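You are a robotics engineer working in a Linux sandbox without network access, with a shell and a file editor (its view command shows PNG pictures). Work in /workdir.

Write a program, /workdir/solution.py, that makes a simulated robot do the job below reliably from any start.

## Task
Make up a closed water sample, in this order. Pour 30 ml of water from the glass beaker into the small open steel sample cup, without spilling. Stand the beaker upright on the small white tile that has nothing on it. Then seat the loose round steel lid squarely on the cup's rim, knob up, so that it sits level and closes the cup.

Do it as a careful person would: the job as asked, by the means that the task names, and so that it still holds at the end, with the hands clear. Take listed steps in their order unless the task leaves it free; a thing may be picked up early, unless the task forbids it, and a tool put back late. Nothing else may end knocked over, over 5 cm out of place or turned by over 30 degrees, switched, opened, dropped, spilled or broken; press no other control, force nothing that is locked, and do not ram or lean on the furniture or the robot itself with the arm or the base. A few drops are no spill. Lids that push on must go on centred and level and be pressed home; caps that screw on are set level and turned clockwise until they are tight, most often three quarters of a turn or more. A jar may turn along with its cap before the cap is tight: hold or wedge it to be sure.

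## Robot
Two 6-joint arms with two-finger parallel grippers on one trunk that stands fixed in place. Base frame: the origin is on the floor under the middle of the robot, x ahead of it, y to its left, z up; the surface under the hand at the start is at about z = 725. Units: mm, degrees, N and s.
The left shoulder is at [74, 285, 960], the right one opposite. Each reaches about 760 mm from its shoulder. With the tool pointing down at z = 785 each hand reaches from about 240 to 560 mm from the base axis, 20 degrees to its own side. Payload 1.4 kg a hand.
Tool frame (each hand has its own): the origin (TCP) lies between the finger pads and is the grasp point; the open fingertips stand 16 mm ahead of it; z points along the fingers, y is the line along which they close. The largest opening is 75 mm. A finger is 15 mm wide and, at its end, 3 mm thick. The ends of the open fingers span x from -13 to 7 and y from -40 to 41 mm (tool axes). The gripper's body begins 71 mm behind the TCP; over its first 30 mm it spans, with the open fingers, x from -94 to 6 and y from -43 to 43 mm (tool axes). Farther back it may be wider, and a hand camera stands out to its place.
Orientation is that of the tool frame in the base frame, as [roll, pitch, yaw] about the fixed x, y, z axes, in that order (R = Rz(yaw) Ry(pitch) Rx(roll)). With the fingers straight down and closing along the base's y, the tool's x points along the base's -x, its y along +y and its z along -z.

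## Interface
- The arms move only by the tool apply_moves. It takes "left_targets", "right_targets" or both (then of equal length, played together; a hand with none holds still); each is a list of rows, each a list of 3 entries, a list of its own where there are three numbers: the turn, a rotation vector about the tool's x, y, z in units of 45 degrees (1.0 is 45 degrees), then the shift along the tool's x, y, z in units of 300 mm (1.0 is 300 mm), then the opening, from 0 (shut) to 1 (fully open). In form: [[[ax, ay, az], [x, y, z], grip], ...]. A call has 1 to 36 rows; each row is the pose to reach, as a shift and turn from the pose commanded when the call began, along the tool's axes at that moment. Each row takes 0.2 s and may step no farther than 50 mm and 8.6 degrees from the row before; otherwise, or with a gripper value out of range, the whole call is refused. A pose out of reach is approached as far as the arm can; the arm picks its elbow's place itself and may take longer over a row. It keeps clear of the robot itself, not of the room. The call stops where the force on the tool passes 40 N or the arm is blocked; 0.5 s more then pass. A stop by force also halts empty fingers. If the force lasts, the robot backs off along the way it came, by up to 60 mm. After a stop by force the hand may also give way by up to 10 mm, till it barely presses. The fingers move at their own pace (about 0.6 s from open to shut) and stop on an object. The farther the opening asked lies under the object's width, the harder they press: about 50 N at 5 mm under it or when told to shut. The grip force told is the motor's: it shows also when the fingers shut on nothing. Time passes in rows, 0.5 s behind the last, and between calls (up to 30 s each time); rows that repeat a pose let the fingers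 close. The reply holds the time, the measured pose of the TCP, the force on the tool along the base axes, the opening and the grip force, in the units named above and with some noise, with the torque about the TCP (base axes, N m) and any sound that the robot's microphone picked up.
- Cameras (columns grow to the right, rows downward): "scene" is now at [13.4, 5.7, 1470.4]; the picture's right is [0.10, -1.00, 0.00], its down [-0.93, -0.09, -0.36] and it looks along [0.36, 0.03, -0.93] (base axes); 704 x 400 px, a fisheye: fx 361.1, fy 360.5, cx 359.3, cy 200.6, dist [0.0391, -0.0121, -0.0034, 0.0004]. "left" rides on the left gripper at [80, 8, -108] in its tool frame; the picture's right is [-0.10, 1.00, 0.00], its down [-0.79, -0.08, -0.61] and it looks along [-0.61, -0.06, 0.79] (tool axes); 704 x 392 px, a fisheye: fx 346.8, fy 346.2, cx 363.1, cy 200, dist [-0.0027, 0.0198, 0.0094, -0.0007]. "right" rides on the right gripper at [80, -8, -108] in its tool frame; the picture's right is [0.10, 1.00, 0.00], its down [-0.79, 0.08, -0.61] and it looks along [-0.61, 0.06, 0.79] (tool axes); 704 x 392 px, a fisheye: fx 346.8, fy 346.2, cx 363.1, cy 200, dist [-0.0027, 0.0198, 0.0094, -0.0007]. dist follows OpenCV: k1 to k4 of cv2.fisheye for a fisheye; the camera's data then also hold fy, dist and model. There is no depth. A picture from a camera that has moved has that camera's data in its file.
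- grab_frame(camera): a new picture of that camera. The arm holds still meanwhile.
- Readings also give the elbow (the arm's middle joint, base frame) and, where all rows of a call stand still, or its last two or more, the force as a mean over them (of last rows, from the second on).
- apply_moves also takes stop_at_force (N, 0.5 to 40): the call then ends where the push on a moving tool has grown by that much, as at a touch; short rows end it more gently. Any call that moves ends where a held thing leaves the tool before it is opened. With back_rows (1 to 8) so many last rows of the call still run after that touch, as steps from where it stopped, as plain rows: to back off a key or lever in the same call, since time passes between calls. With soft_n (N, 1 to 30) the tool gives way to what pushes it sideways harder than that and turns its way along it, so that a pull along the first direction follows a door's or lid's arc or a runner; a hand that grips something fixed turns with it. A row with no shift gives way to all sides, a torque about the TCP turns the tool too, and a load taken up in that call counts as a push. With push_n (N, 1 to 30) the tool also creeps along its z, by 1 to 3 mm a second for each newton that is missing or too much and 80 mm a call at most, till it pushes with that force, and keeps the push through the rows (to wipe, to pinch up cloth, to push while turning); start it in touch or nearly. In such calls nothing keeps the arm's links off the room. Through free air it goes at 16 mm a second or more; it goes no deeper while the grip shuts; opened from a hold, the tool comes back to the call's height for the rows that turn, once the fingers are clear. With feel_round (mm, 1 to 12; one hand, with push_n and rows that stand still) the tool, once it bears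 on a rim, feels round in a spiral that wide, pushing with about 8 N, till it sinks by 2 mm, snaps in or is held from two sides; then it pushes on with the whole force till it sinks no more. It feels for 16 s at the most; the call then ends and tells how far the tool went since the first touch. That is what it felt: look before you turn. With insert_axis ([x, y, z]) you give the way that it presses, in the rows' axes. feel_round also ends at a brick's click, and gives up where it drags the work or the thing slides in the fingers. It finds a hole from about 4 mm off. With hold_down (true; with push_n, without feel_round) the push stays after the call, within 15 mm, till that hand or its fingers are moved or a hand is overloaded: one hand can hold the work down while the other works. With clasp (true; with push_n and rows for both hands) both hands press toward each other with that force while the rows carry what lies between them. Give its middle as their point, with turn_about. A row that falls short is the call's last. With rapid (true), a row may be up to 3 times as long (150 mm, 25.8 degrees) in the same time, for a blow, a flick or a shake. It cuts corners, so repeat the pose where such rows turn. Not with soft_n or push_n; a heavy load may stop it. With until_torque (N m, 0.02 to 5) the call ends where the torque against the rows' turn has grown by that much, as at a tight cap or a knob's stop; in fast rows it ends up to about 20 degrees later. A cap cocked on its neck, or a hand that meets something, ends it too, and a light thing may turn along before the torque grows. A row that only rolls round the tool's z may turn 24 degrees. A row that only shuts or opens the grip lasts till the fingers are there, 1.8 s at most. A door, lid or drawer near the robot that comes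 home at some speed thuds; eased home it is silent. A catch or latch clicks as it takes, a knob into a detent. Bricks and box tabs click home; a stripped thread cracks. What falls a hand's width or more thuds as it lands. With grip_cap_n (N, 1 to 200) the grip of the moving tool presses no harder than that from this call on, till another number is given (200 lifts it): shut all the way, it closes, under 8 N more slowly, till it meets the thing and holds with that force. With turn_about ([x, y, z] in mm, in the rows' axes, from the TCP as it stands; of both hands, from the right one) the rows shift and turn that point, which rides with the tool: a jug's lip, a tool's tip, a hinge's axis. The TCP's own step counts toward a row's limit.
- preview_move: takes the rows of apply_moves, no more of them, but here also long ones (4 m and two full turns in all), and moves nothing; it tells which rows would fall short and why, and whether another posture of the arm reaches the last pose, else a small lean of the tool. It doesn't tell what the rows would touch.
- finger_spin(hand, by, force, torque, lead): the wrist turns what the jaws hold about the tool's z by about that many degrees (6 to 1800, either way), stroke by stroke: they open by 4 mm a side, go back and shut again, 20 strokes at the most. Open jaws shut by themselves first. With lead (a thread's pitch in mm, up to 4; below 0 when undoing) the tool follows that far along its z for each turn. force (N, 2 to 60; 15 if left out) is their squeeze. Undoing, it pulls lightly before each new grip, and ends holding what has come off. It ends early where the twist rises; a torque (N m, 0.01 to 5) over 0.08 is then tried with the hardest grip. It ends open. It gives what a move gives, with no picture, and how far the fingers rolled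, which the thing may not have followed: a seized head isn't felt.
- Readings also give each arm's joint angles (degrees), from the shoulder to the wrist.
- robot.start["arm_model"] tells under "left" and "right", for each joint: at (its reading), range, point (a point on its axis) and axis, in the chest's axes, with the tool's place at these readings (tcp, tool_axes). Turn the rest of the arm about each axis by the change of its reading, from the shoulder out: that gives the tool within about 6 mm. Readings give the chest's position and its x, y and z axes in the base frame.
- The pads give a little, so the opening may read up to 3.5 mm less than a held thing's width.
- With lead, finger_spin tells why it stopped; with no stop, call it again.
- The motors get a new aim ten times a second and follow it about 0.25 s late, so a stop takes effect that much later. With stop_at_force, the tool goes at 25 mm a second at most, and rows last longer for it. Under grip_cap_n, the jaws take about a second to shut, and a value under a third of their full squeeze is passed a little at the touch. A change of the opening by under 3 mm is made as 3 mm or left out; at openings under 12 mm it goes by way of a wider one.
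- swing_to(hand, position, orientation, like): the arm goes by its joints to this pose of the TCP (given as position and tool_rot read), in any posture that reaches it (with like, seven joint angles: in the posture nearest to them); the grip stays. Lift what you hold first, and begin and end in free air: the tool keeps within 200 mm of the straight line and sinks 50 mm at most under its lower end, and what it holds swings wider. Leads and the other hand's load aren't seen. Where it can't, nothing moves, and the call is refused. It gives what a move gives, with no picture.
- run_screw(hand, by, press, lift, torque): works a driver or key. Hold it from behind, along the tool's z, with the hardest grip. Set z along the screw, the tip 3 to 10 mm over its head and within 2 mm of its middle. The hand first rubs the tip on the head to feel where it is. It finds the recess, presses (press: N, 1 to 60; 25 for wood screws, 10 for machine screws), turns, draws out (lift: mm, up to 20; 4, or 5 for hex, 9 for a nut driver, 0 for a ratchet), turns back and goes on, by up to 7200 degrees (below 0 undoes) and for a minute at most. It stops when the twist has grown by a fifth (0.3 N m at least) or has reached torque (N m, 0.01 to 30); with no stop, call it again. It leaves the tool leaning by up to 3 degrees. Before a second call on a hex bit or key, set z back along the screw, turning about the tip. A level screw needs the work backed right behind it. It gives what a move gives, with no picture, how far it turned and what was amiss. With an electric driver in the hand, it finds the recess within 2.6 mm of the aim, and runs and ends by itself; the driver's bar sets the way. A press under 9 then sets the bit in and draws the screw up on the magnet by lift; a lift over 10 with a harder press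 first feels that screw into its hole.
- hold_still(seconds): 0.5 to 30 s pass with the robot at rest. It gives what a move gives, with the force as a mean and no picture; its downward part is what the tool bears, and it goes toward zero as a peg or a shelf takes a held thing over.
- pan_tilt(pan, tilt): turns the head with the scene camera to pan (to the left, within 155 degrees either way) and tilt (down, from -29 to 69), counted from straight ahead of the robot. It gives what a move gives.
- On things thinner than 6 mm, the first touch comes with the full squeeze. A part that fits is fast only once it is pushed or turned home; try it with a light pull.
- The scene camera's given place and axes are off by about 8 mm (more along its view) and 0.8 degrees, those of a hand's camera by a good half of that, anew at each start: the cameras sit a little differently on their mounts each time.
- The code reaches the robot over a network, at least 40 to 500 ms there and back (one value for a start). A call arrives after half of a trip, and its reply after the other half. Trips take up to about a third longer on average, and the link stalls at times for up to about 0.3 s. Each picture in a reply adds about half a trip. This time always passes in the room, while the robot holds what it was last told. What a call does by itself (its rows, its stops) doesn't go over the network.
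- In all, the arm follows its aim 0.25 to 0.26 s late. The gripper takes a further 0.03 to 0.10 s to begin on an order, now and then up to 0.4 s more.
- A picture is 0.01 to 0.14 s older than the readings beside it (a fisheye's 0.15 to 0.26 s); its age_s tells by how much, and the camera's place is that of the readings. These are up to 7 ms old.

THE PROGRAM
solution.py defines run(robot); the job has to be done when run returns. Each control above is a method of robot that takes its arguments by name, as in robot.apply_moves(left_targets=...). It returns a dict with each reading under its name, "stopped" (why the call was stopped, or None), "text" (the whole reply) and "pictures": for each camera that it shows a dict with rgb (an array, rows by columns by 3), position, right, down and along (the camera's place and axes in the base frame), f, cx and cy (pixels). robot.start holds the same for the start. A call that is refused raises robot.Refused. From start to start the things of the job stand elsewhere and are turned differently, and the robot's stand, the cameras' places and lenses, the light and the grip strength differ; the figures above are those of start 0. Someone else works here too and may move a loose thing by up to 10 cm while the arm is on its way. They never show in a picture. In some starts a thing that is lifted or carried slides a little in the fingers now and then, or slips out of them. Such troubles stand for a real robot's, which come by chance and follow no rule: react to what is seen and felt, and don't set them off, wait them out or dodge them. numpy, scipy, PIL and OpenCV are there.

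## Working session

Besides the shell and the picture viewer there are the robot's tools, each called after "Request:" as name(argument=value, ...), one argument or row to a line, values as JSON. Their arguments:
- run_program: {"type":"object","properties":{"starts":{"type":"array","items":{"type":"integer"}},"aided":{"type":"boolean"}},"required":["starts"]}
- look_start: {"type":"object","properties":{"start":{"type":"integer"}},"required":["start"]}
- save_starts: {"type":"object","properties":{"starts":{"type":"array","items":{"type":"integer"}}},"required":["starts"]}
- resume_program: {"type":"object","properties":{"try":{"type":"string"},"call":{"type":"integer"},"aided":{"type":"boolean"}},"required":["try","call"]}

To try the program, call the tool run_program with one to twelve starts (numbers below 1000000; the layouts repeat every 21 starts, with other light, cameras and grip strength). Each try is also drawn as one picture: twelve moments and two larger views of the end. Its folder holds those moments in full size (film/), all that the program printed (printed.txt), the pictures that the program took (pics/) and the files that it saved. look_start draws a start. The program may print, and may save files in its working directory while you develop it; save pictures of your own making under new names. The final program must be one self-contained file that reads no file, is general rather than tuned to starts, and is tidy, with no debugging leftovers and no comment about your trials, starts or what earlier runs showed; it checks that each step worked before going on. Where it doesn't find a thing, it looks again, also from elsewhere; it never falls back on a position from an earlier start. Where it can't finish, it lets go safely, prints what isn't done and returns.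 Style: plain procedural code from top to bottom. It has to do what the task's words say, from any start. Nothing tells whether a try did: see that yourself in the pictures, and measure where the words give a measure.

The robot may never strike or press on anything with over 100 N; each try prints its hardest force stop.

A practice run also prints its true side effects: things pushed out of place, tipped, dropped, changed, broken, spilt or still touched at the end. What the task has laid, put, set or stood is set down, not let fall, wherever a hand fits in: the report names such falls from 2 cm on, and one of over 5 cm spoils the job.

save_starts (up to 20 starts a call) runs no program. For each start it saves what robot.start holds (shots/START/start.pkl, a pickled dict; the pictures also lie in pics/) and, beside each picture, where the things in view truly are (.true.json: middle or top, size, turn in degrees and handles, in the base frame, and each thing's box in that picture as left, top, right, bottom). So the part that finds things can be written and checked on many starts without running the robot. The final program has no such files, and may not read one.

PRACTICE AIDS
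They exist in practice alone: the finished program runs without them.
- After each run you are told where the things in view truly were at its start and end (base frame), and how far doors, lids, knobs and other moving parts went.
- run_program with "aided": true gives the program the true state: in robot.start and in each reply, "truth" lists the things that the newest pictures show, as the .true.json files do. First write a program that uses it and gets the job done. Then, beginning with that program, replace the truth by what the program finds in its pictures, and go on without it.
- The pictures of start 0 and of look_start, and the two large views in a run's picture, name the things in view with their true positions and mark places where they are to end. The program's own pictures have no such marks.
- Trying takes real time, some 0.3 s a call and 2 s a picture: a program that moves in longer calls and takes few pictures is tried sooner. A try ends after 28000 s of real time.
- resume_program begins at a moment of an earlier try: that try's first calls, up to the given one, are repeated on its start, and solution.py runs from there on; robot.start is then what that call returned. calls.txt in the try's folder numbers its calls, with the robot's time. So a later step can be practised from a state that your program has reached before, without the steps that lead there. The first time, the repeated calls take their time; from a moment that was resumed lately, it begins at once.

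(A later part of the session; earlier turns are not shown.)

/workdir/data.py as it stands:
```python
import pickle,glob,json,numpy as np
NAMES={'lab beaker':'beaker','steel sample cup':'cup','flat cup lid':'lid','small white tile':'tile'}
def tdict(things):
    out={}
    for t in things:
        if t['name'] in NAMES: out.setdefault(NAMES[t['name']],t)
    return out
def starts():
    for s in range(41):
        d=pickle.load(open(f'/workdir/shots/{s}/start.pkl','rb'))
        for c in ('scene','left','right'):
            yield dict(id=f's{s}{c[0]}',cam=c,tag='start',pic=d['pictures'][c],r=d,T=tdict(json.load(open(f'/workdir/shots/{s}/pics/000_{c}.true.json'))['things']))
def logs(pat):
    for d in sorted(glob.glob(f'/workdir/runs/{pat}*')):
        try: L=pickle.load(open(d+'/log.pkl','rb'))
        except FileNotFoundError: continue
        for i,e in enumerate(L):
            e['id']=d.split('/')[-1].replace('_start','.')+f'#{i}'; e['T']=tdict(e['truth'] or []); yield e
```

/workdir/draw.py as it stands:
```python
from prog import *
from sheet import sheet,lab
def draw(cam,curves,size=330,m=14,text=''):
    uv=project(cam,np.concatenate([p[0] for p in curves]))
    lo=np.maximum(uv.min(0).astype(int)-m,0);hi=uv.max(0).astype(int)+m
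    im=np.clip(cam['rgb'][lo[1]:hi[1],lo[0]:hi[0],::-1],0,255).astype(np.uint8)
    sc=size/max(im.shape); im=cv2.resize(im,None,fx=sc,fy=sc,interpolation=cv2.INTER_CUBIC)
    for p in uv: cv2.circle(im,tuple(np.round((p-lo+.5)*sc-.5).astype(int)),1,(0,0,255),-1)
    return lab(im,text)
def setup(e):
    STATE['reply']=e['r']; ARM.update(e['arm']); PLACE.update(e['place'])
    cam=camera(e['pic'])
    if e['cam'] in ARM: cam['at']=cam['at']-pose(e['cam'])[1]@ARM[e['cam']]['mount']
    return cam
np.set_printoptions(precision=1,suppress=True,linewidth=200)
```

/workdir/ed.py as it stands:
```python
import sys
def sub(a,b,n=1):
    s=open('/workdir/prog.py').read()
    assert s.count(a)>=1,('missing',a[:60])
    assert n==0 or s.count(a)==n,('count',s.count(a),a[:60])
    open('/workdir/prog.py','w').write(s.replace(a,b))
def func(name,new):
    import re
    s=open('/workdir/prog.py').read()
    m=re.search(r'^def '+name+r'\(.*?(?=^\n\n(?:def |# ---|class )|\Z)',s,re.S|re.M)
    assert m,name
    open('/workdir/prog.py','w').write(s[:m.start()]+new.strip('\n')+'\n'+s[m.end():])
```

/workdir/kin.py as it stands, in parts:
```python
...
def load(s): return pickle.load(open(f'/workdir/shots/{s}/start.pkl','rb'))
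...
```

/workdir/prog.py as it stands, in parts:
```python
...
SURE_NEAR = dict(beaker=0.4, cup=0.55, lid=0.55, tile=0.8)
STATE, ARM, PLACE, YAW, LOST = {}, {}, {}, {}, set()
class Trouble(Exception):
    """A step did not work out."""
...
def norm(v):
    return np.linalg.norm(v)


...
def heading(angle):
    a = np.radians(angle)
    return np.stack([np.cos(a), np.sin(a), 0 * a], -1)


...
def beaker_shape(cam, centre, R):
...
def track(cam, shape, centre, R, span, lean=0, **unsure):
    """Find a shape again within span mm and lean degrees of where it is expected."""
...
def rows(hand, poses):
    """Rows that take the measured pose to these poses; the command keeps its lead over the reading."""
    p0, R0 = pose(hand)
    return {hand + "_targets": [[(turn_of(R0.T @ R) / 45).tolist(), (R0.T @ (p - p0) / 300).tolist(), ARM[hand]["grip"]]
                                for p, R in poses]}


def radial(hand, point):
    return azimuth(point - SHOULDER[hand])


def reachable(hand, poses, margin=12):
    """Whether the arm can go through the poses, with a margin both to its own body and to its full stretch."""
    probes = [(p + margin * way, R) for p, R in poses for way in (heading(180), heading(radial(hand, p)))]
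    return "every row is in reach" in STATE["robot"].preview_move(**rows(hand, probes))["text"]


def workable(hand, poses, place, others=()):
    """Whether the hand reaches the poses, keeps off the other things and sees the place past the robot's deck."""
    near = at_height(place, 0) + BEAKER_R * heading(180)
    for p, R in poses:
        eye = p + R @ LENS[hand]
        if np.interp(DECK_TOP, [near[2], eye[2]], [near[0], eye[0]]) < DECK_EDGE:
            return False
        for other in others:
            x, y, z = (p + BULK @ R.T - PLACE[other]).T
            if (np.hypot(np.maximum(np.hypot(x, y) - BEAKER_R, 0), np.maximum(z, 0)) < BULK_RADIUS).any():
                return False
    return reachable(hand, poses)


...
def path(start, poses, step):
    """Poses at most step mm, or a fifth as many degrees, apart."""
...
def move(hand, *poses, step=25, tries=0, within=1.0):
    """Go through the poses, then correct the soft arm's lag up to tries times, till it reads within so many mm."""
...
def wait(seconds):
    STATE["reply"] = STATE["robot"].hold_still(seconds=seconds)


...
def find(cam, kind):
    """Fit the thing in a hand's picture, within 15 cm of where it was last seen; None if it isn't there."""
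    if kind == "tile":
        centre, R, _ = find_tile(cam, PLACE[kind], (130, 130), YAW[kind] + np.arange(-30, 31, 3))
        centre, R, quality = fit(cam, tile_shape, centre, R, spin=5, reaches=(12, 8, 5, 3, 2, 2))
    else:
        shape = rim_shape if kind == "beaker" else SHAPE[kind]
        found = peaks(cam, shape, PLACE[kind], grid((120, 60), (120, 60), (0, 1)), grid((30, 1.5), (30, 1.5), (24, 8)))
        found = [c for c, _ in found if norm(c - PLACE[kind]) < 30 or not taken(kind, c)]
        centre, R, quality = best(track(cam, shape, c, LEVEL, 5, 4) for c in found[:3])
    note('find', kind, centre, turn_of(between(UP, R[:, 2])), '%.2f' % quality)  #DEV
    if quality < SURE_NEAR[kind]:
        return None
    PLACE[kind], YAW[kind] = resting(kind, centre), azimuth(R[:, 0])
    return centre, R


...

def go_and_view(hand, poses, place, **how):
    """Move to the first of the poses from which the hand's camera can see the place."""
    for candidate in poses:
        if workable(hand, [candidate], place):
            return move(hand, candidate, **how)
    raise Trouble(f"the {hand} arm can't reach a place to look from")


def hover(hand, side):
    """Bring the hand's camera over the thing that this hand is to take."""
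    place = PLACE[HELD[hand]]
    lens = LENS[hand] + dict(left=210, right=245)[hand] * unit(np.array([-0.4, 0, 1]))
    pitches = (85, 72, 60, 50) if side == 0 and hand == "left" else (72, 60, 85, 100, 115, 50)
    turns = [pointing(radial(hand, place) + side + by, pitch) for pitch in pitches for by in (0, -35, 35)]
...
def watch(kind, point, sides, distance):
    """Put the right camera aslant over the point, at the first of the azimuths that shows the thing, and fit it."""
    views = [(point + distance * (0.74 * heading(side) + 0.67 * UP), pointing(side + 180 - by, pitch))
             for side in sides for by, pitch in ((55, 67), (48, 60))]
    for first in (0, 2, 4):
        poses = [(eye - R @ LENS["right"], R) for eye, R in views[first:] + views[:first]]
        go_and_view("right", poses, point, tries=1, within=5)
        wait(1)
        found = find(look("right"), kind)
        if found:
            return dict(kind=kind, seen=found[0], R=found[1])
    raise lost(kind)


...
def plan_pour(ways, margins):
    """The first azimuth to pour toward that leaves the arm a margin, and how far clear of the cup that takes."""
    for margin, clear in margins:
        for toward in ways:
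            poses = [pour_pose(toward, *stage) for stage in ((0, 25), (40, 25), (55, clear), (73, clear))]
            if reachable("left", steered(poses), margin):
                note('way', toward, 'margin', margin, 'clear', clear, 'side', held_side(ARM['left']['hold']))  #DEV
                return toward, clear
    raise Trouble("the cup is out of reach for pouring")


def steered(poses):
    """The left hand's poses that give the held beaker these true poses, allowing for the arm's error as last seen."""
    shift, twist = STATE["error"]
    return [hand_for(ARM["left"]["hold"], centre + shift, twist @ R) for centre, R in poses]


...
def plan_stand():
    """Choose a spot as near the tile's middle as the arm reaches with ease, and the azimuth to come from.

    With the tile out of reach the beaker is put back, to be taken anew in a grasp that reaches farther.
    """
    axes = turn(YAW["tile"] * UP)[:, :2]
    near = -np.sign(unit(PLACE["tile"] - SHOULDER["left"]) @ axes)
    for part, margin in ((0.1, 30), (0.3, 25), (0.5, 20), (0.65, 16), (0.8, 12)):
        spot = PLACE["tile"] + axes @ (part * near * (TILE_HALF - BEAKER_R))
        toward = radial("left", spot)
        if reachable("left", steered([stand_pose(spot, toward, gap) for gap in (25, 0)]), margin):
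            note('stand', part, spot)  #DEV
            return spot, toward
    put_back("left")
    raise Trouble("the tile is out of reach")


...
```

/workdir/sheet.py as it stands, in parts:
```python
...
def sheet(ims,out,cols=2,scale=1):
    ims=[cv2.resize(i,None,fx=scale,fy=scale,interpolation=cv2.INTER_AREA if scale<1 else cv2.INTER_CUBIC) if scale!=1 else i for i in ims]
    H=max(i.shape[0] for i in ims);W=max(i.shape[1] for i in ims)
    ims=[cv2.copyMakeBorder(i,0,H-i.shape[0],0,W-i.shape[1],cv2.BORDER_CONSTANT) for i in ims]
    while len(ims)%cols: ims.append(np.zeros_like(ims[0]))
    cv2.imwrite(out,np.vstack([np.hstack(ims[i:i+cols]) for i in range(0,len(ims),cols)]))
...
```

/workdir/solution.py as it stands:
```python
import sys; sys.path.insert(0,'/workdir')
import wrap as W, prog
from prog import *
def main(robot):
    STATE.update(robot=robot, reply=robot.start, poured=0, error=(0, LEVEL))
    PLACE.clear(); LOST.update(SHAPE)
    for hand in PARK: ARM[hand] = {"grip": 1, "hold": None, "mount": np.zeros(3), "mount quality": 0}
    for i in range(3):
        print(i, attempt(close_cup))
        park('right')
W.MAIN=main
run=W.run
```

View /workdir/view/s.png

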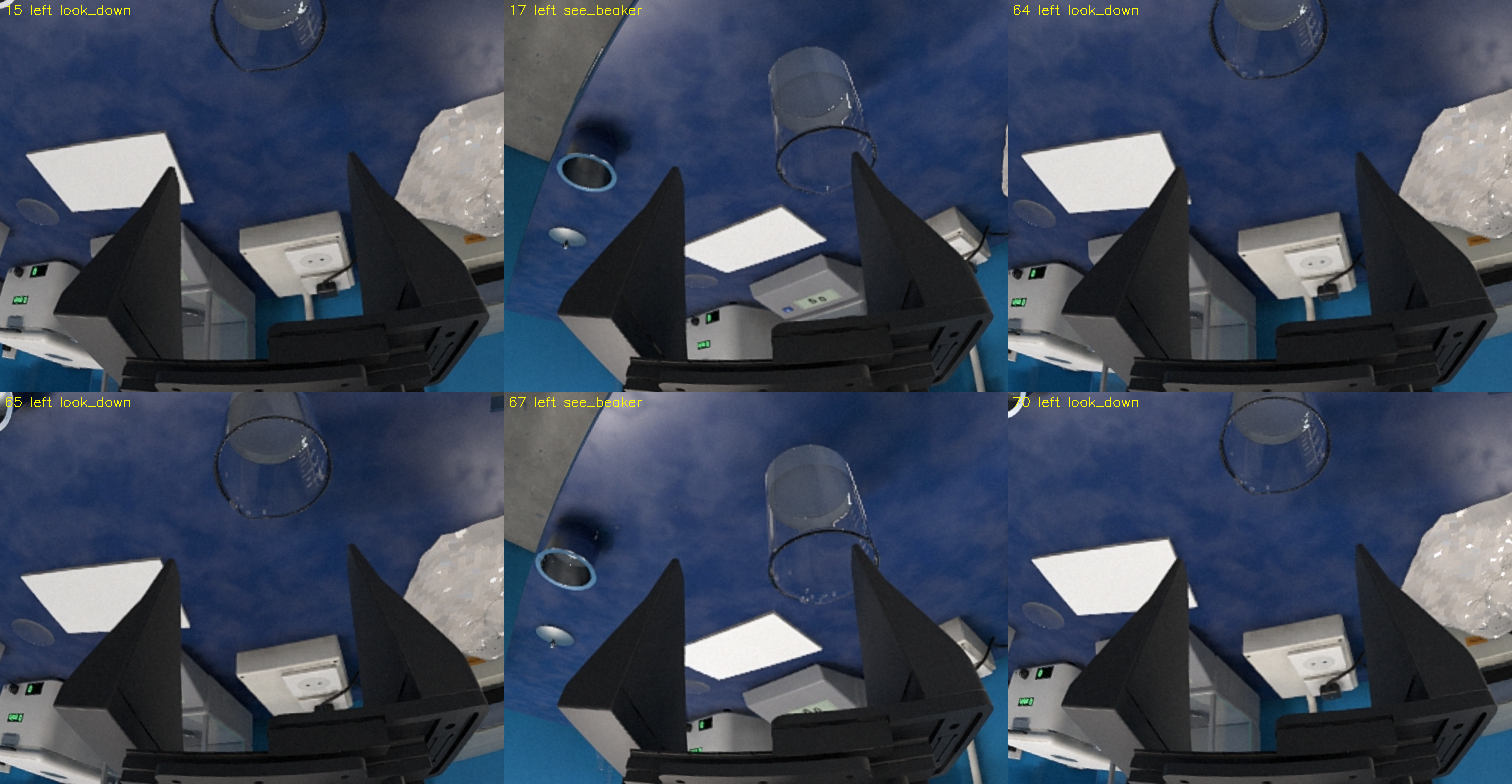

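```bash
cd /workdir; cat > t_x.py <<'E'
import pickle,sys,time,prog
from draw import *
prog.note=lambda *a: print('   ',*a)
L=pickle.load(open('runs/027_start12/log.pkl','rb'))
ims=[]
for i in (17,65,67,70,71,72):
    e=L[i]; cam=setup(e); print(i,e['tag'],e['r']['left_position'],e['r']['left_tool_rot'],np.round(e['r']['left_joint angles']),e['pic'].get('age_s'))
    PLACE['beaker']=np.array([510,200,820.])
    t=time.time(); f=find(cam,'beaker'); print('   t',time.time()-t)
    if f is None: continue
    c,R,q=track(cam,beaker_shape,*f,2); print('   whole',c,q)
    ims.append(draw(cam,beaker_shape(cam,c,R),text=str(i)))
sheet(ims,'view/s.png',4)
E
python3 t_x.py; python3 - <<'E'
import sys; sys.path.insert(0,'/workdir')
import data, numpy as np
# elbow angle at hover pictures vs. error
for pat in ('021','022','027'):
  for e in data.logs(pat):
    if e['tag']=='look_down':
        h=e['cam']; q=[n for n in e['notes'] if n[0]=='find']
        print(e['id'],h,'elbow',round(e['r'][h+'_joint angles'][3]),'F',e['r'][h+'_force'],q[0][4] if q else '', end=' | ')
  print()
E
```

```text
17 see_beaker [443.5, 220.2, 896.7] [179.9, 17.2, 138.2] [ 11.  23.   0.  96.  47.  81. -29.] 0.164
    find beaker [514.1 203.8 820.4] [1.5 4.5 0. ] 0.53
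   t 0.6655659675598145
   whole [514.4 203.7 821.1] 0.5020797791990217
65 look_down [518.3, 195.2, 909.9] [179.8, 5.7, 167.8] [13. 58.  0. 34. 83. 90.  1.] 0.175
    find beaker [513.2 205.3 817.4] [1.6 3.7 0. ] 0.53
   t 0.730635404586792
   whole [513.  205.5 817.6] 0.4320107704922956
67 see_beaker [490.3, 213.3, 901.6] [179.2, 18.5, 138.3] [ 11.  32.   0.  82.  50.  81. -29.] 0.179
    find beaker [549.7 199.5 845.6] [ 0.1 -0.4  0. ] 0.49
   t 0.6987240314483643
   whole [549.4 199.8 846.3] 0.5426120428267408
70 look_down [501.3, 201.5, 911.1] [179.7, 4.4, 167.7] [13. 52.  0. 45. 79. 90.  0.] 0.165
    find beaker [492.5 210.  804.5] [0.2 5.4 0. ] 0.55
   t 0.7150242328643799
   whole [492.6 209.6 804.1] 0.4790772669768192
71 see_beaker [501.3, 201.5, 911.1] [179.7, 4.4, 167.7] [13. 52.  0. 45. 79. 90.  0.] 0.175
    find beaker [506.6 206.4 814.4] [0.5 4.  0. ] 0.55
   t 0.7203452587127686
   whole [507.2 206.1 812.9] 0.48989155550953734
72 see_beaker [465.8, 218.4, 891.8] [-179.7, 17.1, 138.5] [ 11.  28.   0.  89.  48.  81. -30.] 0.166
    find beaker [510.4 207.3 810.1] [1.  5.4 0. ] 0.56
   t 0.6912636756896973
   whole [510.  207.8 811.1] 0.5656275733117961
021.12#3 left elbow 54 F [7.0, -0.6, 2.9] 0.52 | 021.2#3 left elbow 84 F [-6.7, 5.1, -1.5] 0.64 | 021.2#47 right elbow 144 F [3.3, 1.2, 0.1] 0.87 | 021.5#3 left elbow 124 F [-2.3, 1.6, 0.7] 0.58 | 021.5#12 left elbow 90 F [1.0, -0.1, -2.2] 0.48 | 021.5#66 right elbow 116 F [4.7, 1.0, 0.6] 0.83 | 
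022.11#3 left elbow 115 F [2.6, -1.0, 1.7] 0.64 | 022.11#12 left elbow 58 F [8.4, -1.4, -0.2] 0.61 | 022.11#55 right elbow 126 F [5.3, 1.9, -1.8] 0.86 | 022.12#3 left elbow 55 F [-5.1, 1.5, 0.3] 0.40 | 022.12#15 left elbow 56 F [2.2, -0.1, 2.1] 0.53 | 022.15#5 left elbow 106 F [-4.7, 2.8, -1.2] 0.51 | 022.15#16 left elbow 90 F [2.0, -2.3, -0.9] 0.55 | 022.16#5 left elbow 68 F [1.6, -1.1, 0.6] 0.55 | 022.16#15 left elbow 90 F [3.6, -1.3, 0.8] 0.60 | 022.16#59 right elbow 110 F [7.1, 1.4, -1.9] 0.84 | 022.8#3 left elbow 54 F [-9.1, 5.7, -2.4] 0.55 | 022.8#15 left elbow 49 F [-11.3, 7.2, -2.5] 0.51 | 022.8#27 left elbow 59 F [-10.3, 7.0, -2.9] 0.55 | 022.8#71 right elbow 115 F [6.3, -0.5, -1.1] 0.85 | 022.9#5 left elbow 69 F [-7.9, 7.6, -2.1] 0.71 | 022.9#14 left elbow 59 F [-4.3, 4.0, -1.0] 0.69 | 022.9#74 right elbow 115 F [-0.5, 0.7, -1.0] 0.89 | 
027.1#4 left elbow 62 F [-0.2, -0.2, 0.0] 0.59 | 027.1#14 left elbow 56 F [0.9, 1.1, 0.6] 0.63 | 027.1#81 right elbow 123 F [6.1, 1.5, -1.1] 0.85 | 027.1#95 right elbow 78 F [-7.8, -7.8, -0.8] 0.87 | 027.12#3 left elbow 56 F [-5.2, 1.1, 0.3] 0.53 | 027.12#15 left elbow 40 F [3.7, 0.0, 0.7] 0.57 | 027.12#20 left elbow 69 F [-3.7, 2.4, -0.6] 0.54 | 027.12#64 left elbow 36 F [15.2, -3.0, 1.1] 0.24 | 027.12#65 left elbow 34 F [3.1, 0.4, -1.0] 0.53 | 027.12#70 left elbow 45 F [-6.8, 2.1, -1.2] 0.55 | 027.12#88 right elbow 122 F [3.2, 1.0, 0.6] 0.83 | 027.12#102 right elbow 98 F [-4.7, -5.8, -1.4] 0.88 | 027.14#3 left elbow 77 F [-7.3, 3.8, -1.0] 0.57 | 027.14#14 left elbow 76 F [-2.1, 0.3, -0.7] 0.58 | 027.14#24 left elbow 73 F [-7.6, 3.9, -2.7] 0.63 | 027.14#70 right elbow 123 F [5.7, -0.2, -0.8] 0.84 | 027.15#5 left elbow 106 F [-0.6, 1.7, 0.1] 0.51 | 027.15#16 left elbow 90 F [0.6, -0.8, -1.0] 0.59 | 027.15#63 right elbow 132 F [0.2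, -0.7, 1.3] 0.92 | 027.17#4 left elbow 83 F [-8.4, 1.1, -1.3] 0.59 | 027.17#55 right elbow 94 F [7.0, 1.9, -0.7] 0.84 | 027.17#69 right elbow 85 F [-3.5, -6.8, -1.3] 0.84 | 027.17#83 right elbow 86 F [-1.0, -1.1, 0.1] 0.85 | 027.17#97 right elbow 87 F [-3.7, -5.3, -0.6] 0.85 | 027.17#111 right elbow 88 F [0.1, 0.3, 0.7] 0.88 | 027.20#4 left elbow 87 F [-6.2, 3.3, -0.9] 0.65 | 027.20#13 left elbow 90 F [-5.3, 2.5, -3.2] 0.39 | 027.20#14 left elbow 90 F [6.0, -2.2, 1.5] 0.36 | 027.20#15 left elbow 109 F [7.2, -2.2, 1.0] 0.57 | 027.20#58 right elbow 140 F [5.6, 0.0, -0.7] 0.84 | 027.20#72 right elbow 92 F [-2.6, -3.8, 0.0] 0.85 | 027.20#86 right elbow 92 F [-0.7, -1.7, -0.3] 0.86 | 027.20#100 right elbow 93 F [-3.3, -6.7, -0.5] 0.84 | 027.20#114 right elbow 93 F [-3.5, -5.5, -0.6] 0.82 | 
```

```bash
cd /workdir; cat > /tmp/e.py <<'E'
import sys; sys.path.insert(0,'/workdir')
from ed import *
func('reachable','''
def reachable(hand, poses, body, stretch):
    """Whether the arm can go through the poses, with these margins to its own body and to its full stretch."""
    probes = [(p + way, R) for p, R in poses for way in (body * heading(180), stretch * heading(radial(hand, p)))]
    return "every row is in reach" in STATE["robot"].preview_move(**rows(hand, probes))["text"]
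''')
sub("def workable(hand, poses, place, others=()):","def workable(hand, poses, place, others=(), stretch=12):")
sub("    return reachable(hand, poses)\n","    return reachable(hand, poses, 12, stretch)\n")
sub('steered(poses), margin):','steered(poses), margin, margin):')
sub('for gap in (25, 0)]), margin):','for gap in (25, 0)]), 12, margin):')
func('go_and_view','''
def go_and_view(hand, poses, place, **how):
    """Move to the first of the poses from which the hand's camera can see the place, and let the arm settle.

    Poses near the arm's full stretch come last, as it swings there.
    """
    for stretch in (35, 12):
        for candidate in poses:
            if workable(hand, [candidate], place, stretch=stretch):
                move(hand, candidate, **how)
                return wait(1)
    raise Trouble(f"the {hand} arm can't reach a place to look from")
''')
sub('''        go_and_view("right", poses, point, tries=1, within=5)
        wait(1)
''','''        go_and_view("right", poses, point, tries=1, within=5)
''')
sub("    if quality < SURE_NEAR[kind]:\n        return None","    if quality < SURE_NEAR[kind] * (0.8 if norm(centre - PLACE[kind]) < 30 else 1):\n        return None")
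E
python3 /tmp/e.py; python3 -c "import prog"; cp wrap.py solution.py; cp prog.py prog_031.py
```

```text
(no output)
```

Request:
run_program(
  starts=[0,4,6,7,10,13,18,19,36],
  aided=true,
)

```text
start 0: the program ran to its end; ended at 349 s after 276 calls; force stops 0; side effects: none; picture: runs/031_start0/film.png
truly, at the start (base frame, mm): lab beaker middle [336.0, 38.0, 772.0], turned 98.0 degrees; steel sample cup middle [375.0, -151.0, 746.0], turned -48.0 degrees; small white tile middle [549.0, -67.0, 728.0], turned -95.0 degrees; flat cup lid middle [308.0, -347.0, 737.0], turned -122.0 degrees; sixth sample cup rim top [375.0, -151.0, 766.0], turned -163.0 degrees; test tube middle [515.0, -463.0, 804.0], turned 161.0 degrees; watch glass middle [540.0, -310.0, 730.0], turned -90.0 degrees; test tube middle [516.0, -493.0, 804.0], turned 161.0 degrees; test tube middle [550.0, -491.0, 804.0], turned 147.0 degrees; test tube middle [518.0, -523.0, 804.0], turned 161.0 degrees; test tube middle [556.0, -551.0, 804.0], turned 111.0 degrees
truly, at the end (base frame, mm): lab beaker middle [552.0, -65.0, 778.0], turned 87.0 degrees; steel sample cup middle [375.0, -151.0, 746.0], turned -48.0 degrees; small white tile middle [549.0, -67.0, 728.0], turned -95.0 degrees; flat cup lid middle [375.0, -151.0, 776.0], turned -60.0 degrees; sixth sample cup rim top [375.0, -151.0, 766.0], turned -163.0 degrees; test tube middle [515.0, -463.0, 804.0], turned 161.0 degrees; test tube middle [516.0, -493.0, 804.0], turned 161.0 degrees; test tube middle [518.0, -523.0, 804.0], turned 161.0 degrees; test tube middle [550.0, -491.0, 804.0], turned 147.0 degrees; test tube middle [525.0, -583.0, 804.0], turned 110.0 degrees; test tube middle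 [556.0, -551.0, 804.0], turned 111.0 degrees; test tube rack middle [540.0, -540.0, 762.0], turned -87.0 degrees; watch glass middle [540.0, -310.0, 730.0], turned -90.0 degrees; test tube middle [557.0, -611.0, 804.0], turned 147.0 degrees; top drawer middle [451.0, -375.0, 616.0], slid to 0.0 (shut 0.0, open 455.0); napkin pack middle [619.0, 373.0, 776.0], turned -81.0 degrees
truly, parts that move: top drawer slides from 0 (shut) to 455 (open) mm: 0 at the start, 0 to 0 on the way, 0 at the end; lab balance tare button slides from 0 (shut) to 2 (open) mm: -0 at the start, -0 to -0 on the way, -0 at the end; hot plate dial turns from 0 (shut) to 270 (open) degrees: 0 at the start, 0 to 0 on the way, 0 at the end; lab balance side door slides from 0 (shut) to 108 (open) mm: 0 at the start, 0 to 0 on the way, 0 at the end; second drawer slides from 0 (shut) to 455 (open) mm: 0 at the start, 0 to 0 on the way, 0 at the end
Done: 29 ml in the closed cup, the beaker on the tile.
real 1176 s

start 4: the program ran to its end; ended at 250 s after 165 calls; force stops 0; side effects: none; picture: runs/031_start4/film.png
truly, at the start (base frame, mm): lab beaker middle [374.0, 124.0, 772.0], turned 72.0 degrees; steel sample cup middle [327.0, -49.0, 746.0], turned -49.0 degrees; small white tile middle [540.0, -40.0, 728.0], turned 82.0 degrees; flat cup lid middle [283.0, -153.0, 737.0], turned 93.0 degrees; sixth sample cup rim top [327.0, -49.0, 766.0], turned -164.0 degrees; test tube middle [515.0, -413.0, 804.0], turned 161.0 degrees; watch glass middle [540.0, -260.0, 730.0], turned -90.0 degrees; test tube middle [516.0, -443.0, 804.0], turned 161.0 degrees; test tube middle [550.0, -441.0, 804.0], turned 147.0 degrees; test tube middle [518.0, -473.0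, 804.0], turned 161.0 degrees; top drawer middle [451.0, -325.0, 616.0], slid to 0.0 (shut 0.0, open 455.0); test tube middle [556.0, -501.0, 804.0], turned 111.0 degrees; test tube rack middle [540.0, -490.0, 762.0], turned -87.0 degrees; test tube middle [525.0, -533.0, 804.0], turned 110.0 degrees; napkin pack middle [619.0, 423.0, 776.0], turned -81.0 degrees; lab balance tare button middle [716.0, -190.0, 786.0], slid to -0.0 (shut 0.0, open 2.0)
truly, at the end (base frame, mm): lab beaker middle [547.0, -37.0, 778.0], turned 101.0 degrees; steel sample cup middle [327.0, -49.0, 746.0], turned -49.0 degrees; small white tile middle [540.0, -40.0, 728.0], turned 82.0 degrees; flat cup lid middle [327.0, -49.0, 776.0], turned 71.0 degrees; sixth sample cup rim top [327.0, -49.0, 766.0], turned -164.0 degrees; test tube middle [515.0, -413.0, 804.0], turned 161.0 degrees; test tube middle [516.0, -443.0, 804.0], turned 161.0 degrees; test tube middle [518.0, -473.0, 804.0], turned 161.0 degrees; test tube middle [525.0, -533.0, 804.0], turned 110.0 degrees; test tube middle [550.0, -441.0, 804.0], turned 147.0 degrees; test tube middle [556.0, -501.0, 804.0], turned 111.0 degrees; test tube rack middle [540.0, -490.0, 762.0], turned -87.0 degrees; test tube middle [557.0, -561.0, 804.0], turned 147.0 degrees; watch glass middle [540.0, -260.0, 730.0], turned -90.0 degrees
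truly, parts that move: top drawer slides from 0 (shut) to 455 (open) mm: 0 at the start, 0 to 0 on the way, 0 at the end; lab balance tare button slides from 0 (shut) to 2 (open) mm: -0 at the start, -0 to -0 on the way, -0 at the end; lab balance side door slides from 0 (shut) to 108 (open) mm: 0 at the start, 0 to 0 on the way, 0 at the end; second drawer slides from 0 (shut) to 455 (open) mm: 0 at the start, 0 to 0 on the way, 0 at the end; hot plate dial turns from 0 (shut) to 270 (open) degrees: 0 at the start, 0 to 0 on the way, 0 at the end
Done: 30 ml in the closed cup, the beaker on the tile.
real 907 s

start 6: the program ran to its end; ended at 298 s after 228 calls; force stops 0; side effects: none; picture: runs/031_start6/film.png
truly, at the start (base frame, mm): lab beaker middle [427.0, 213.0, 772.0], turned 130.0 degrees; steel sample cup middle [416.0, 17.0, 746.0], turned -43.0 degrees; small white tile middle [554.0, -133.0, 728.0], turned -87.0 degrees; flat cup lid middle [338.0, -290.0, 737.0], turned -159.0 degrees; sixth sample cup rim top [416.0, 17.0, 766.0], turned -158.0 degrees; watch glass middle [540.0, -310.0, 730.0], turned -90.0 degrees; test tube middle [515.0, -463.0, 804.0], turned 161.0 degrees; napkin pack middle [619.0, 373.0, 776.0], turned -81.0 degrees; test tube middle [516.0, -493.0, 804.0], turned 161.0 degrees
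truly, at the end (base frame, mm): lab beaker middle [559.0, -129.0, 778.0], turned 87.0 degrees; steel sample cup middle [391.0, 45.0, 746.0], turned -38.0 degrees; small white tile middle [554.0, -133.0, 728.0], turned -87.0 degrees; flat cup lid middle [391.0, 45.0, 776.0], turned -113.0 degrees; sixth sample cup rim top [391.0, 45.0, 766.0], turned -153.0 degrees; test tube middle [515.0, -463.0, 804.0], turned 161.0 degrees; test tube middle [516.0, -493.0, 804.0], turned 161.0 degrees; test tube middle [518.0, -523.0, 804.0], turned 161.0 degrees; test tube middle [550.0, -491.0, 804.0], turned 147.0 degrees; test tube middle [525.0, -583.0, 804.0], turned 110.0 degrees; test tube middle [556.0, -551.0, 804.0], turned 111.0 degrees; test tube rack middle [540.0, -540.0, 762.0], turned -87.0 degrees; test tube middle [557.0, -611.0, 804.0], turned 147.0 degrees; watch glass middle [540.0, -310.0, 730.0], turned -90.0 degrees; top drawer middle [451.0, -375.0, 616.0], slid to 0.0 (shut 0.0, open 455.0); napkin pack middle [619.0, 373.0, 776.0], turned -81.0 degrees
truly, parts that move: top drawer slides from 0 (shut) to 455 (open) mm: 0 at the start, 0 to 0 on the way, 0 at the end; hot plate dial turns from 0 (shut) to 270 (open) degrees: 0 at the start, 0 to 0 on the way, 0 at the end; lab balance tare button slides from 0 (shut) to 2 (open) mm: -0 at the start, -0 to -0 on the way, -0 at the end; lab balance side door slides from 0 (shut) to 108 (open) mm: 0 at the start, 0 to 0 on the way, 0 at the end; second drawer slides from 0 (shut) to 455 (open) mm: 0 at the start, 0 to 0 on the way, 0 at the end
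Done: 28 ml in the closed cup, the beaker on the tile.
real 1056 s

start 7: the program ran to its end; ended at 409 s after 265 calls; force stops 0; side effects: none; picture: runs/031_start7/film.png
truly, at the start (base frame, mm): lab beaker middle [395.0, 176.0, 772.0], turned -106.0 degrees; steel sample cup middle [353.0, -41.0, 746.0], turned 48.0 degrees; small white tile middle [673.0, 45.0, 728.0], turned -11.0 degrees; flat cup lid middle [435.0, -291.0, 737.0], turned -172.0 degrees; sixth sample cup rim top [353.0, -41.0, 766.0], turned -67.0 degrees
truly, at the end (base frame, mm): lab beaker middle [667.0, 48.0, 778.0], turned 103.0 degrees; steel sample cup middle [353.0, -41.0, 746.0], turned 48.0 degrees; small white tile middle [673.0, 45.0, 728.0], turned -11.0 degrees; flat cup lid middle [353.0, -42.0, 776.0], turned -130.0 degrees; sixth sample cup rim top [353.0, -41.0, 766.0], turned -67.0 degrees; test tube middle [615.0, -463.0, 804.0], turned 161.0 degrees; test tube middle [616.0, -493.0, 804.0], turned 161.0 degrees; test tube middle [618.0, -523.0, 804.0], turned 161.0 degrees; test tube middle [650.0, -491.0, 804.0], turned 147.0 degrees; test tube middle [625.0, -583.0, 804.0], turned 110.0 degrees
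truly, parts that move: top drawer slides from 0 (shut) to 455 (open) mm: 0 at the start, 0 to 0 on the way, 0 at the end; lab balance tare button slides from 0 (shut) to 2 (open) mm: -0 at the start, -0 to -0 on the way, -0 at the end; hot plate dial turns from 0 (shut) to 270 (open) degrees: 0 at the start, 0 to 0 on the way, 0 at the end; lab balance side door slides from 0 (shut) to 108 (open) mm: 0 at the start, 0 to 0 on the way, 0 at the end; second drawer slides from 0 (shut) to 455 (open) mm: 0 at the start, 0 to 0 on the way, 0 at the end
Done: 29 ml in the closed cup, the beaker on the tile.
real 1249 s

start 10: the program ran to its end; ended at 292 s after 220 calls; force stops 0; side effects: none; picture: runs/031_start10/film.png
truly, at the start (base frame, mm): lab beaker middle [504.0, 83.0, 772.0], turned -115.0 degrees; steel sample cup middle [356.0, -82.0, 746.0], turned -104.0 degrees; small white tile middle [522.0, -88.0, 728.0], turned 13.0 degrees; flat cup lid middle [490.0, -288.0, 737.0], turned -114.0 degrees; sixth sample cup rim top [356.0, -82.0, 766.0], turned 141.0 degrees; watch glass middle [590.0, -360.0, 730.0], turned -90.0 degrees; test tube middle [565.0, -513.0, 804.0], turned 161.0 degrees; napkin pack middle [669.0, 323.0, 776.0], turned -81.0 degrees; test tube middle [566.0, -543.0, 804.0], turned 161.0 degrees
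truly, at the end (base frame, mm): lab beaker middle [525.0, -92.0, 778.0], turned 81.0 degrees; steel sample cup middle [356.0, -82.0, 746.0], turned -104.0 degrees; small white tile middle [522.0, -88.0, 728.0], turned 13.0 degrees; flat cup lid middle [356.0, -82.0, 776.0], turned -79.0 degrees; sixth sample cup rim top [356.0, -82.0, 766.0], turned 141.0 degrees; test tube middle [565.0, -513.0, 804.0], turned 161.0 degrees; test tube middle [566.0, -543.0, 804.0], turned 161.0 degrees; test tube middle [568.0, -573.0, 804.0], turned 161.0 degrees; test tube middle [600.0, -541.0, 804.0], turned 147.0 degrees; test tube middle [575.0, -633.0, 804.0], turned 110.0 degrees; watch glass middle [590.0, -360.0, 730.0], turned -90.0 degrees; test tube middle [606.0, -601.0, 804.0], turned 111.0 degrees; test tube rack middle [590.0, -590.0, 762.0], turned -87.0 degrees
truly, parts that move: hot plate dial turns from 0 (shut) to 270 (open) degrees: 0 at the start, 0 to 0 on the way, 0 at the end; lab balance tare button slides from 0 (shut) to 2 (open) mm: -0 at the start, -0 to -0 on the way, -0 at the end; top drawer slides from 0 (shut) to 455 (open) mm: 0 at the start, 0 to 0 on the way, 0 at the end; second drawer slides from 0 (shut) to 455 (open) mm: 0 at the start, 0 to 0 on the way, 0 at the end
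Done: 32 ml in the closed cup, the beaker on the tile.
real 971 s

start 13: the program ran to its end; ended at 265 s after 231 calls; force stops 0; side effects: none; picture: runs/031_start13/film.png
truly, at the start (base frame, mm): lab beaker middle [424.0, 155.0, 772.0], turned 167.0 degrees; steel sample cup middle [378.0, -39.0, 746.0], turned -85.0 degrees; small white tile middle [522.0, -60.0, 728.0], turned 88.0 degrees; flat cup lid middle [390.0, -255.0, 737.0], turned -21.0 degrees; sixth sample cup rim top [378.0, -39.0, 766.0], turned 160.0 degrees; watch glass middle [540.0, -260.0, 730.0], turned -90.0 degrees; test tube middle [515.0, -413.0, 804.0], turned 161.0 degrees; test tube middle [516.0, -443.0, 804.0], turned 161.0 degrees; napkin pack middle [619.0, 423.0, 776.0], turned -81.0 degrees; test tube middle [550.0, -441.0, 804.0], turned 147.0 degrees; test tube middle [518.0, -473.0, 804.0], turned 161.0 degrees
truly, at the end (base frame, mm): lab beaker middle [525.0, -59.0, 778.0], turned 86.0 degrees; steel sample cup middle [378.0, -39.0, 746.0], turned -85.0 degrees; small white tile middle [522.0, -60.0, 728.0], turned 88.0 degrees; flat cup lid middle [378.0, -39.0, 776.0], turned 13.0 degrees; sixth sample cup rim top [378.0, -39.0, 766.0], turned 160.0 degrees; test tube middle [515.0, -413.0, 804.0], turned 161.0 degrees; test tube middle [516.0, -443.0, 804.0], turned 161.0 degrees; test tube middle [518.0, -473.0, 804.0], turned 161.0 degrees; test tube middle [525.0, -533.0, 804.0], turned 110.0 degrees; test tube middle [550.0, -441.0, 804.0], turned 147.0 degrees; test tube middle [556.0, -501.0, 804.0], turned 111.0 degrees; test tube rack middle [540.0, -490.0, 762.0], turned -87.0 degrees; test tube middle [557.0,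 -561.0, 804.0], turned 147.0 degrees; watch glass middle [540.0, -260.0, 730.0], turned -90.0 degrees
truly, parts that move: top drawer slides from 0 (shut) to 455 (open) mm: 0 at the start, 0 to 0 on the way, 0 at the end; hot plate dial turns from 0 (shut) to 270 (open) degrees: 0 at the start, 0 to 0 on the way, 0 at the end; lab balance side door slides from 0 (shut) to 108 (open) mm: 0 at the start, 0 to 0 on the way, 0 at the end; lab balance tare button slides from 0 (shut) to 2 (open) mm: -0 at the start, -0 to -0 on the way, -0 at the end; centrifuge speed knob turns from 0 (shut) to 270 (open) degrees: 0 at the start, 0 to 0 on the way, 0 at the end
Done: 28 ml in the closed cup, the beaker on the tile.
real 920 s

start 18: the program ran to its end; ended at 299 s after 211 calls; force stops 0; side effects: none; picture: runs/031_start18/film.png
truly, at the start (base frame, mm): lab beaker middle [407.0, -16.0, 772.0], turned 122.0 degrees; steel sample cup middle [412.0, -167.0, 746.0], turned 71.0 degrees; small white tile middle [570.0, -122.0, 728.0], turned 96.0 degrees; flat cup lid middle [368.0, -296.0, 737.0], turned -74.0 degrees; sixth sample cup rim top [412.0, -167.0, 766.0], turned -44.0 degrees; test tube middle [565.0, -512.0, 804.0], turned 161.0 degrees; watch glass middle [590.0, -360.0, 730.0], turned -90.0 degrees; napkin pack middle [669.0, 323.0, 776.0], turned -80.0 degrees; test tube middle [566.0, -543.0, 804.0], turned 161.0 degrees
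truly, at the end (base frame, mm): lab beaker middle [566.0, -110.0, 778.0], turned 96.0 degrees; steel sample cup middle [416.0, -167.0, 746.0], turned 71.0 degrees; small white tile middle [570.0, -122.0, 728.0], turned 96.0 degrees; flat cup lid middle [416.0, -167.0, 776.0], turned -51.0 degrees; sixth sample cup rim top [416.0, -167.0, 766.0], turned -44.0 degrees; test tube middle [565.0, -512.0, 804.0], turned 161.0 degrees; test tube middle [566.0, -543.0, 804.0], turned 161.0 degrees; test tube middle [568.0, -573.0, 804.0], turned 161.0 degrees; test tube middle [600.0, -541.0, 804.0], turned 147.0 degrees; test tube middle [575.0, -633.0, 804.0], turned 110.0 degrees; test tube middle [606.0, -601.0, 804.0], turned 111.0 degrees; watch glass middle [590.0, -360.0, 730.0], turned -90.0 degrees; test tube rack middle [590.0, -590.0, 762.0], turned -87.0 degrees
truly, parts that move: top drawer slides from 0 (shut) to 455 (open) mm: 0 at the start, 0 to 0 on the way, 0 at the end; lab balance tare button slides from 0 (shut) to 2 (open) mm: -0 at the start, -0 to -0 on the way, -0 at the end; hot plate dial turns from 0 (shut) to 270 (open) degrees: 0 at the start, 0 to 0 on the way, 0 at the end; second drawer slides from 0 (shut) to 455 (open) mm: 0 at the start, 0 to 0 on the way, 0 at the end; third drawer slides from 0 (shut) to 455 (open) mm: 0 at the start, 0 to 0 on the way, 0 at the end
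Done: 31 ml in the closed cup, the beaker on the tile.
real 979 s

start 19: the program ran to its end; ended at 257 s after 229 calls; force stops 0; side effects: none; picture: runs/031_start19/film.png
truly, at the start (base frame, mm): lab beaker middle [382.0, 118.0, 772.0], turned 123.0 degrees; steel sample cup middle [330.0, -94.0, 746.0], turned -76.0 degrees; small white tile middle [583.0, -133.0, 728.0], turned -80.0 degrees; flat cup lid middle [487.0, -313.0, 737.0], turned 144.0 degrees; sixth sample cup rim top [330.0, -94.0, 766.0], turned 169.0 degrees; watch glass middle [590.0, -360.0, 730.0], turned -90.0 degrees; test tube middle [565.0, -513.0, 804.0], turned 161.0 degrees; test tube middle [566.0, -543.0, 804.0], turned 161.0 degrees; napkin pack middle [669.0, 323.0, 776.0], turned -81.0 degrees; top drawer middle [501.0, -425.0, 616.0], slid to 0.0 (shut 0.0, open 455.0)
truly, at the end (base frame, mm): lab beaker middle [586.0, -132.0, 778.0], turned 90.0 degrees; steel sample cup middle [330.0, -94.0, 746.0], turned -76.0 degrees; small white tile middle [583.0, -133.0, 728.0], turned -80.0 degrees; flat cup lid middle [330.0, -94.0, 776.0], turned -169.0 degrees; sixth sample cup rim top [330.0, -94.0, 766.0], turned 169.0 degrees; test tube middle [565.0, -513.0, 804.0], turned 161.0 degrees; test tube middle [566.0, -543.0, 804.0], turned 161.0 degrees; test tube middle [568.0, -573.0, 804.0], turned 161.0 degrees; test tube middle [600.0, -541.0, 804.0], turned 147.0 degrees; test tube middle [575.0, -633.0, 804.0], turned 110.0 degrees; watch glass middle [590.0, -360.0, 730.0], turned -90.0 degrees; test tube middle [606.0, -601.0, 804.0], turned 111.0 degrees; test tube rack middle [590.0, -590.0, 762.0], turned -87.0 degrees
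truly, parts that move: top drawer slides from 0 (shut) to 455 (open) mm: 0 at the start, 0 to 0 on the way, 0 at the end; lab balance tare button slides from 0 (shut) to 2 (open) mm: -0 at the start, -0 to -0 on the way, -0 at the end; second drawer slides from 0 (shut) to 455 (open) mm: 0 at the start, 0 to 0 on the way, 0 at the end; hot plate dial turns from 0 (shut) to 270 (open) degrees: 0 at the start, 0 to 0 on the way, 0 at the end
Done: 29 ml in the closed cup, the beaker on the tile.
real 864 s

start 36: the program ran to its end; ended at 422 s after 254 calls; force stops 0; side effects: none; picture: runs/031_start36/film.png
truly, at the start (base frame, mm): lab beaker middle [343.0, 171.0, 772.0], turned 158.0 degrees; steel sample cup middle [241.0, -90.0, 746.0], turned 66.0 degrees; small white tile middle [463.0, -61.0, 728.0], turned -90.0 degrees; flat cup lid middle [206.0, -237.0, 737.0], turned 76.0 degrees; sixth sample cup rim top [241.0, -90.0, 766.0], turned -49.0 degrees; watch glass middle [490.0, -310.0, 730.0], turned -90.0 degrees; test tube middle [465.0, -462.0, 804.0], turned 161.0 degrees; test tube middle [466.0, -493.0, 804.0], turned 161.0 degrees; test tube middle [500.0, -491.0, 804.0], turned 147.0 degrees; lab balance tare button middle [666.0, -240.0, 786.0], slid to -0.0 (shut 0.0, open 2.0); test tube middle [468.0, -523.0, 804.0], turned 161.0 degrees; test tube middle [506.0, -551.0, 804.0], turned 111.0 degrees; test tube rack middle [490.0, -540.0, 762.0], turned -87.0 degrees; test tube middle [475.0, -583.0, 804.0], turned 110.0 degrees
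truly, at the end (base frame, mm): lab beaker middle [470.0, -62.0, 778.0], turned 88.0 degrees; steel sample cup middle [241.0, -90.0, 746.0], turned 66.0 degrees; small white tile middle [463.0, -61.0, 728.0], turned -90.0 degrees; flat cup lid middle [204.0, -236.0, 737.0], turned 77.0 degrees; sixth sample cup rim top [241.0, -90.0, 766.0], turned -49.0 degrees; test tube middle [465.0, -462.0, 804.0], turned 161.0 degrees; test tube middle [466.0, -493.0, 804.0], turned 161.0 degrees; test tube middle [468.0, -523.0, 804.0], turned 161.0 degrees; test tube middle [500.0, -491.0, 804.0], turned 147.0 degrees; test tube middle [475.0, -583.0, 804.0], turned 110.0 degrees; test tube middle [506.0, -551.0, 804.0], turned 111.0 degrees; test tube rack middle [490.0, -540.0, 762.0], turned -87.0 degrees; watch glass middle [490.0, -310.0, 730.0], turned -90.0 degrees; napkin pack middle [569.0, 373.0, 776.0], turned -81.0 degrees
truly, parts that move: lab balance tare button slides from 0 (shut) to 2 (open) mm: -0 at the start, -0 to -0 on the way, -0 at the end; hot plate dial turns from 0 (shut) to 270 (open) degrees: 0 at the start, 0 to 0 on the way, 0 at the end; lab balance side door slides from 0 (shut) to 108 (open) mm: 0 at the start, 0 to 0 on the way, 0 at the end
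close_cup: the right arm fell short of its goal
close_cup: the right arm fell short of its goal
close_cup: the right arm fell short of its goal
close_cup: the right arm fell short of its goal
close_cup: the right arm fell short of its goal
Not done: seat the lid on the cup
real 1247 s
```

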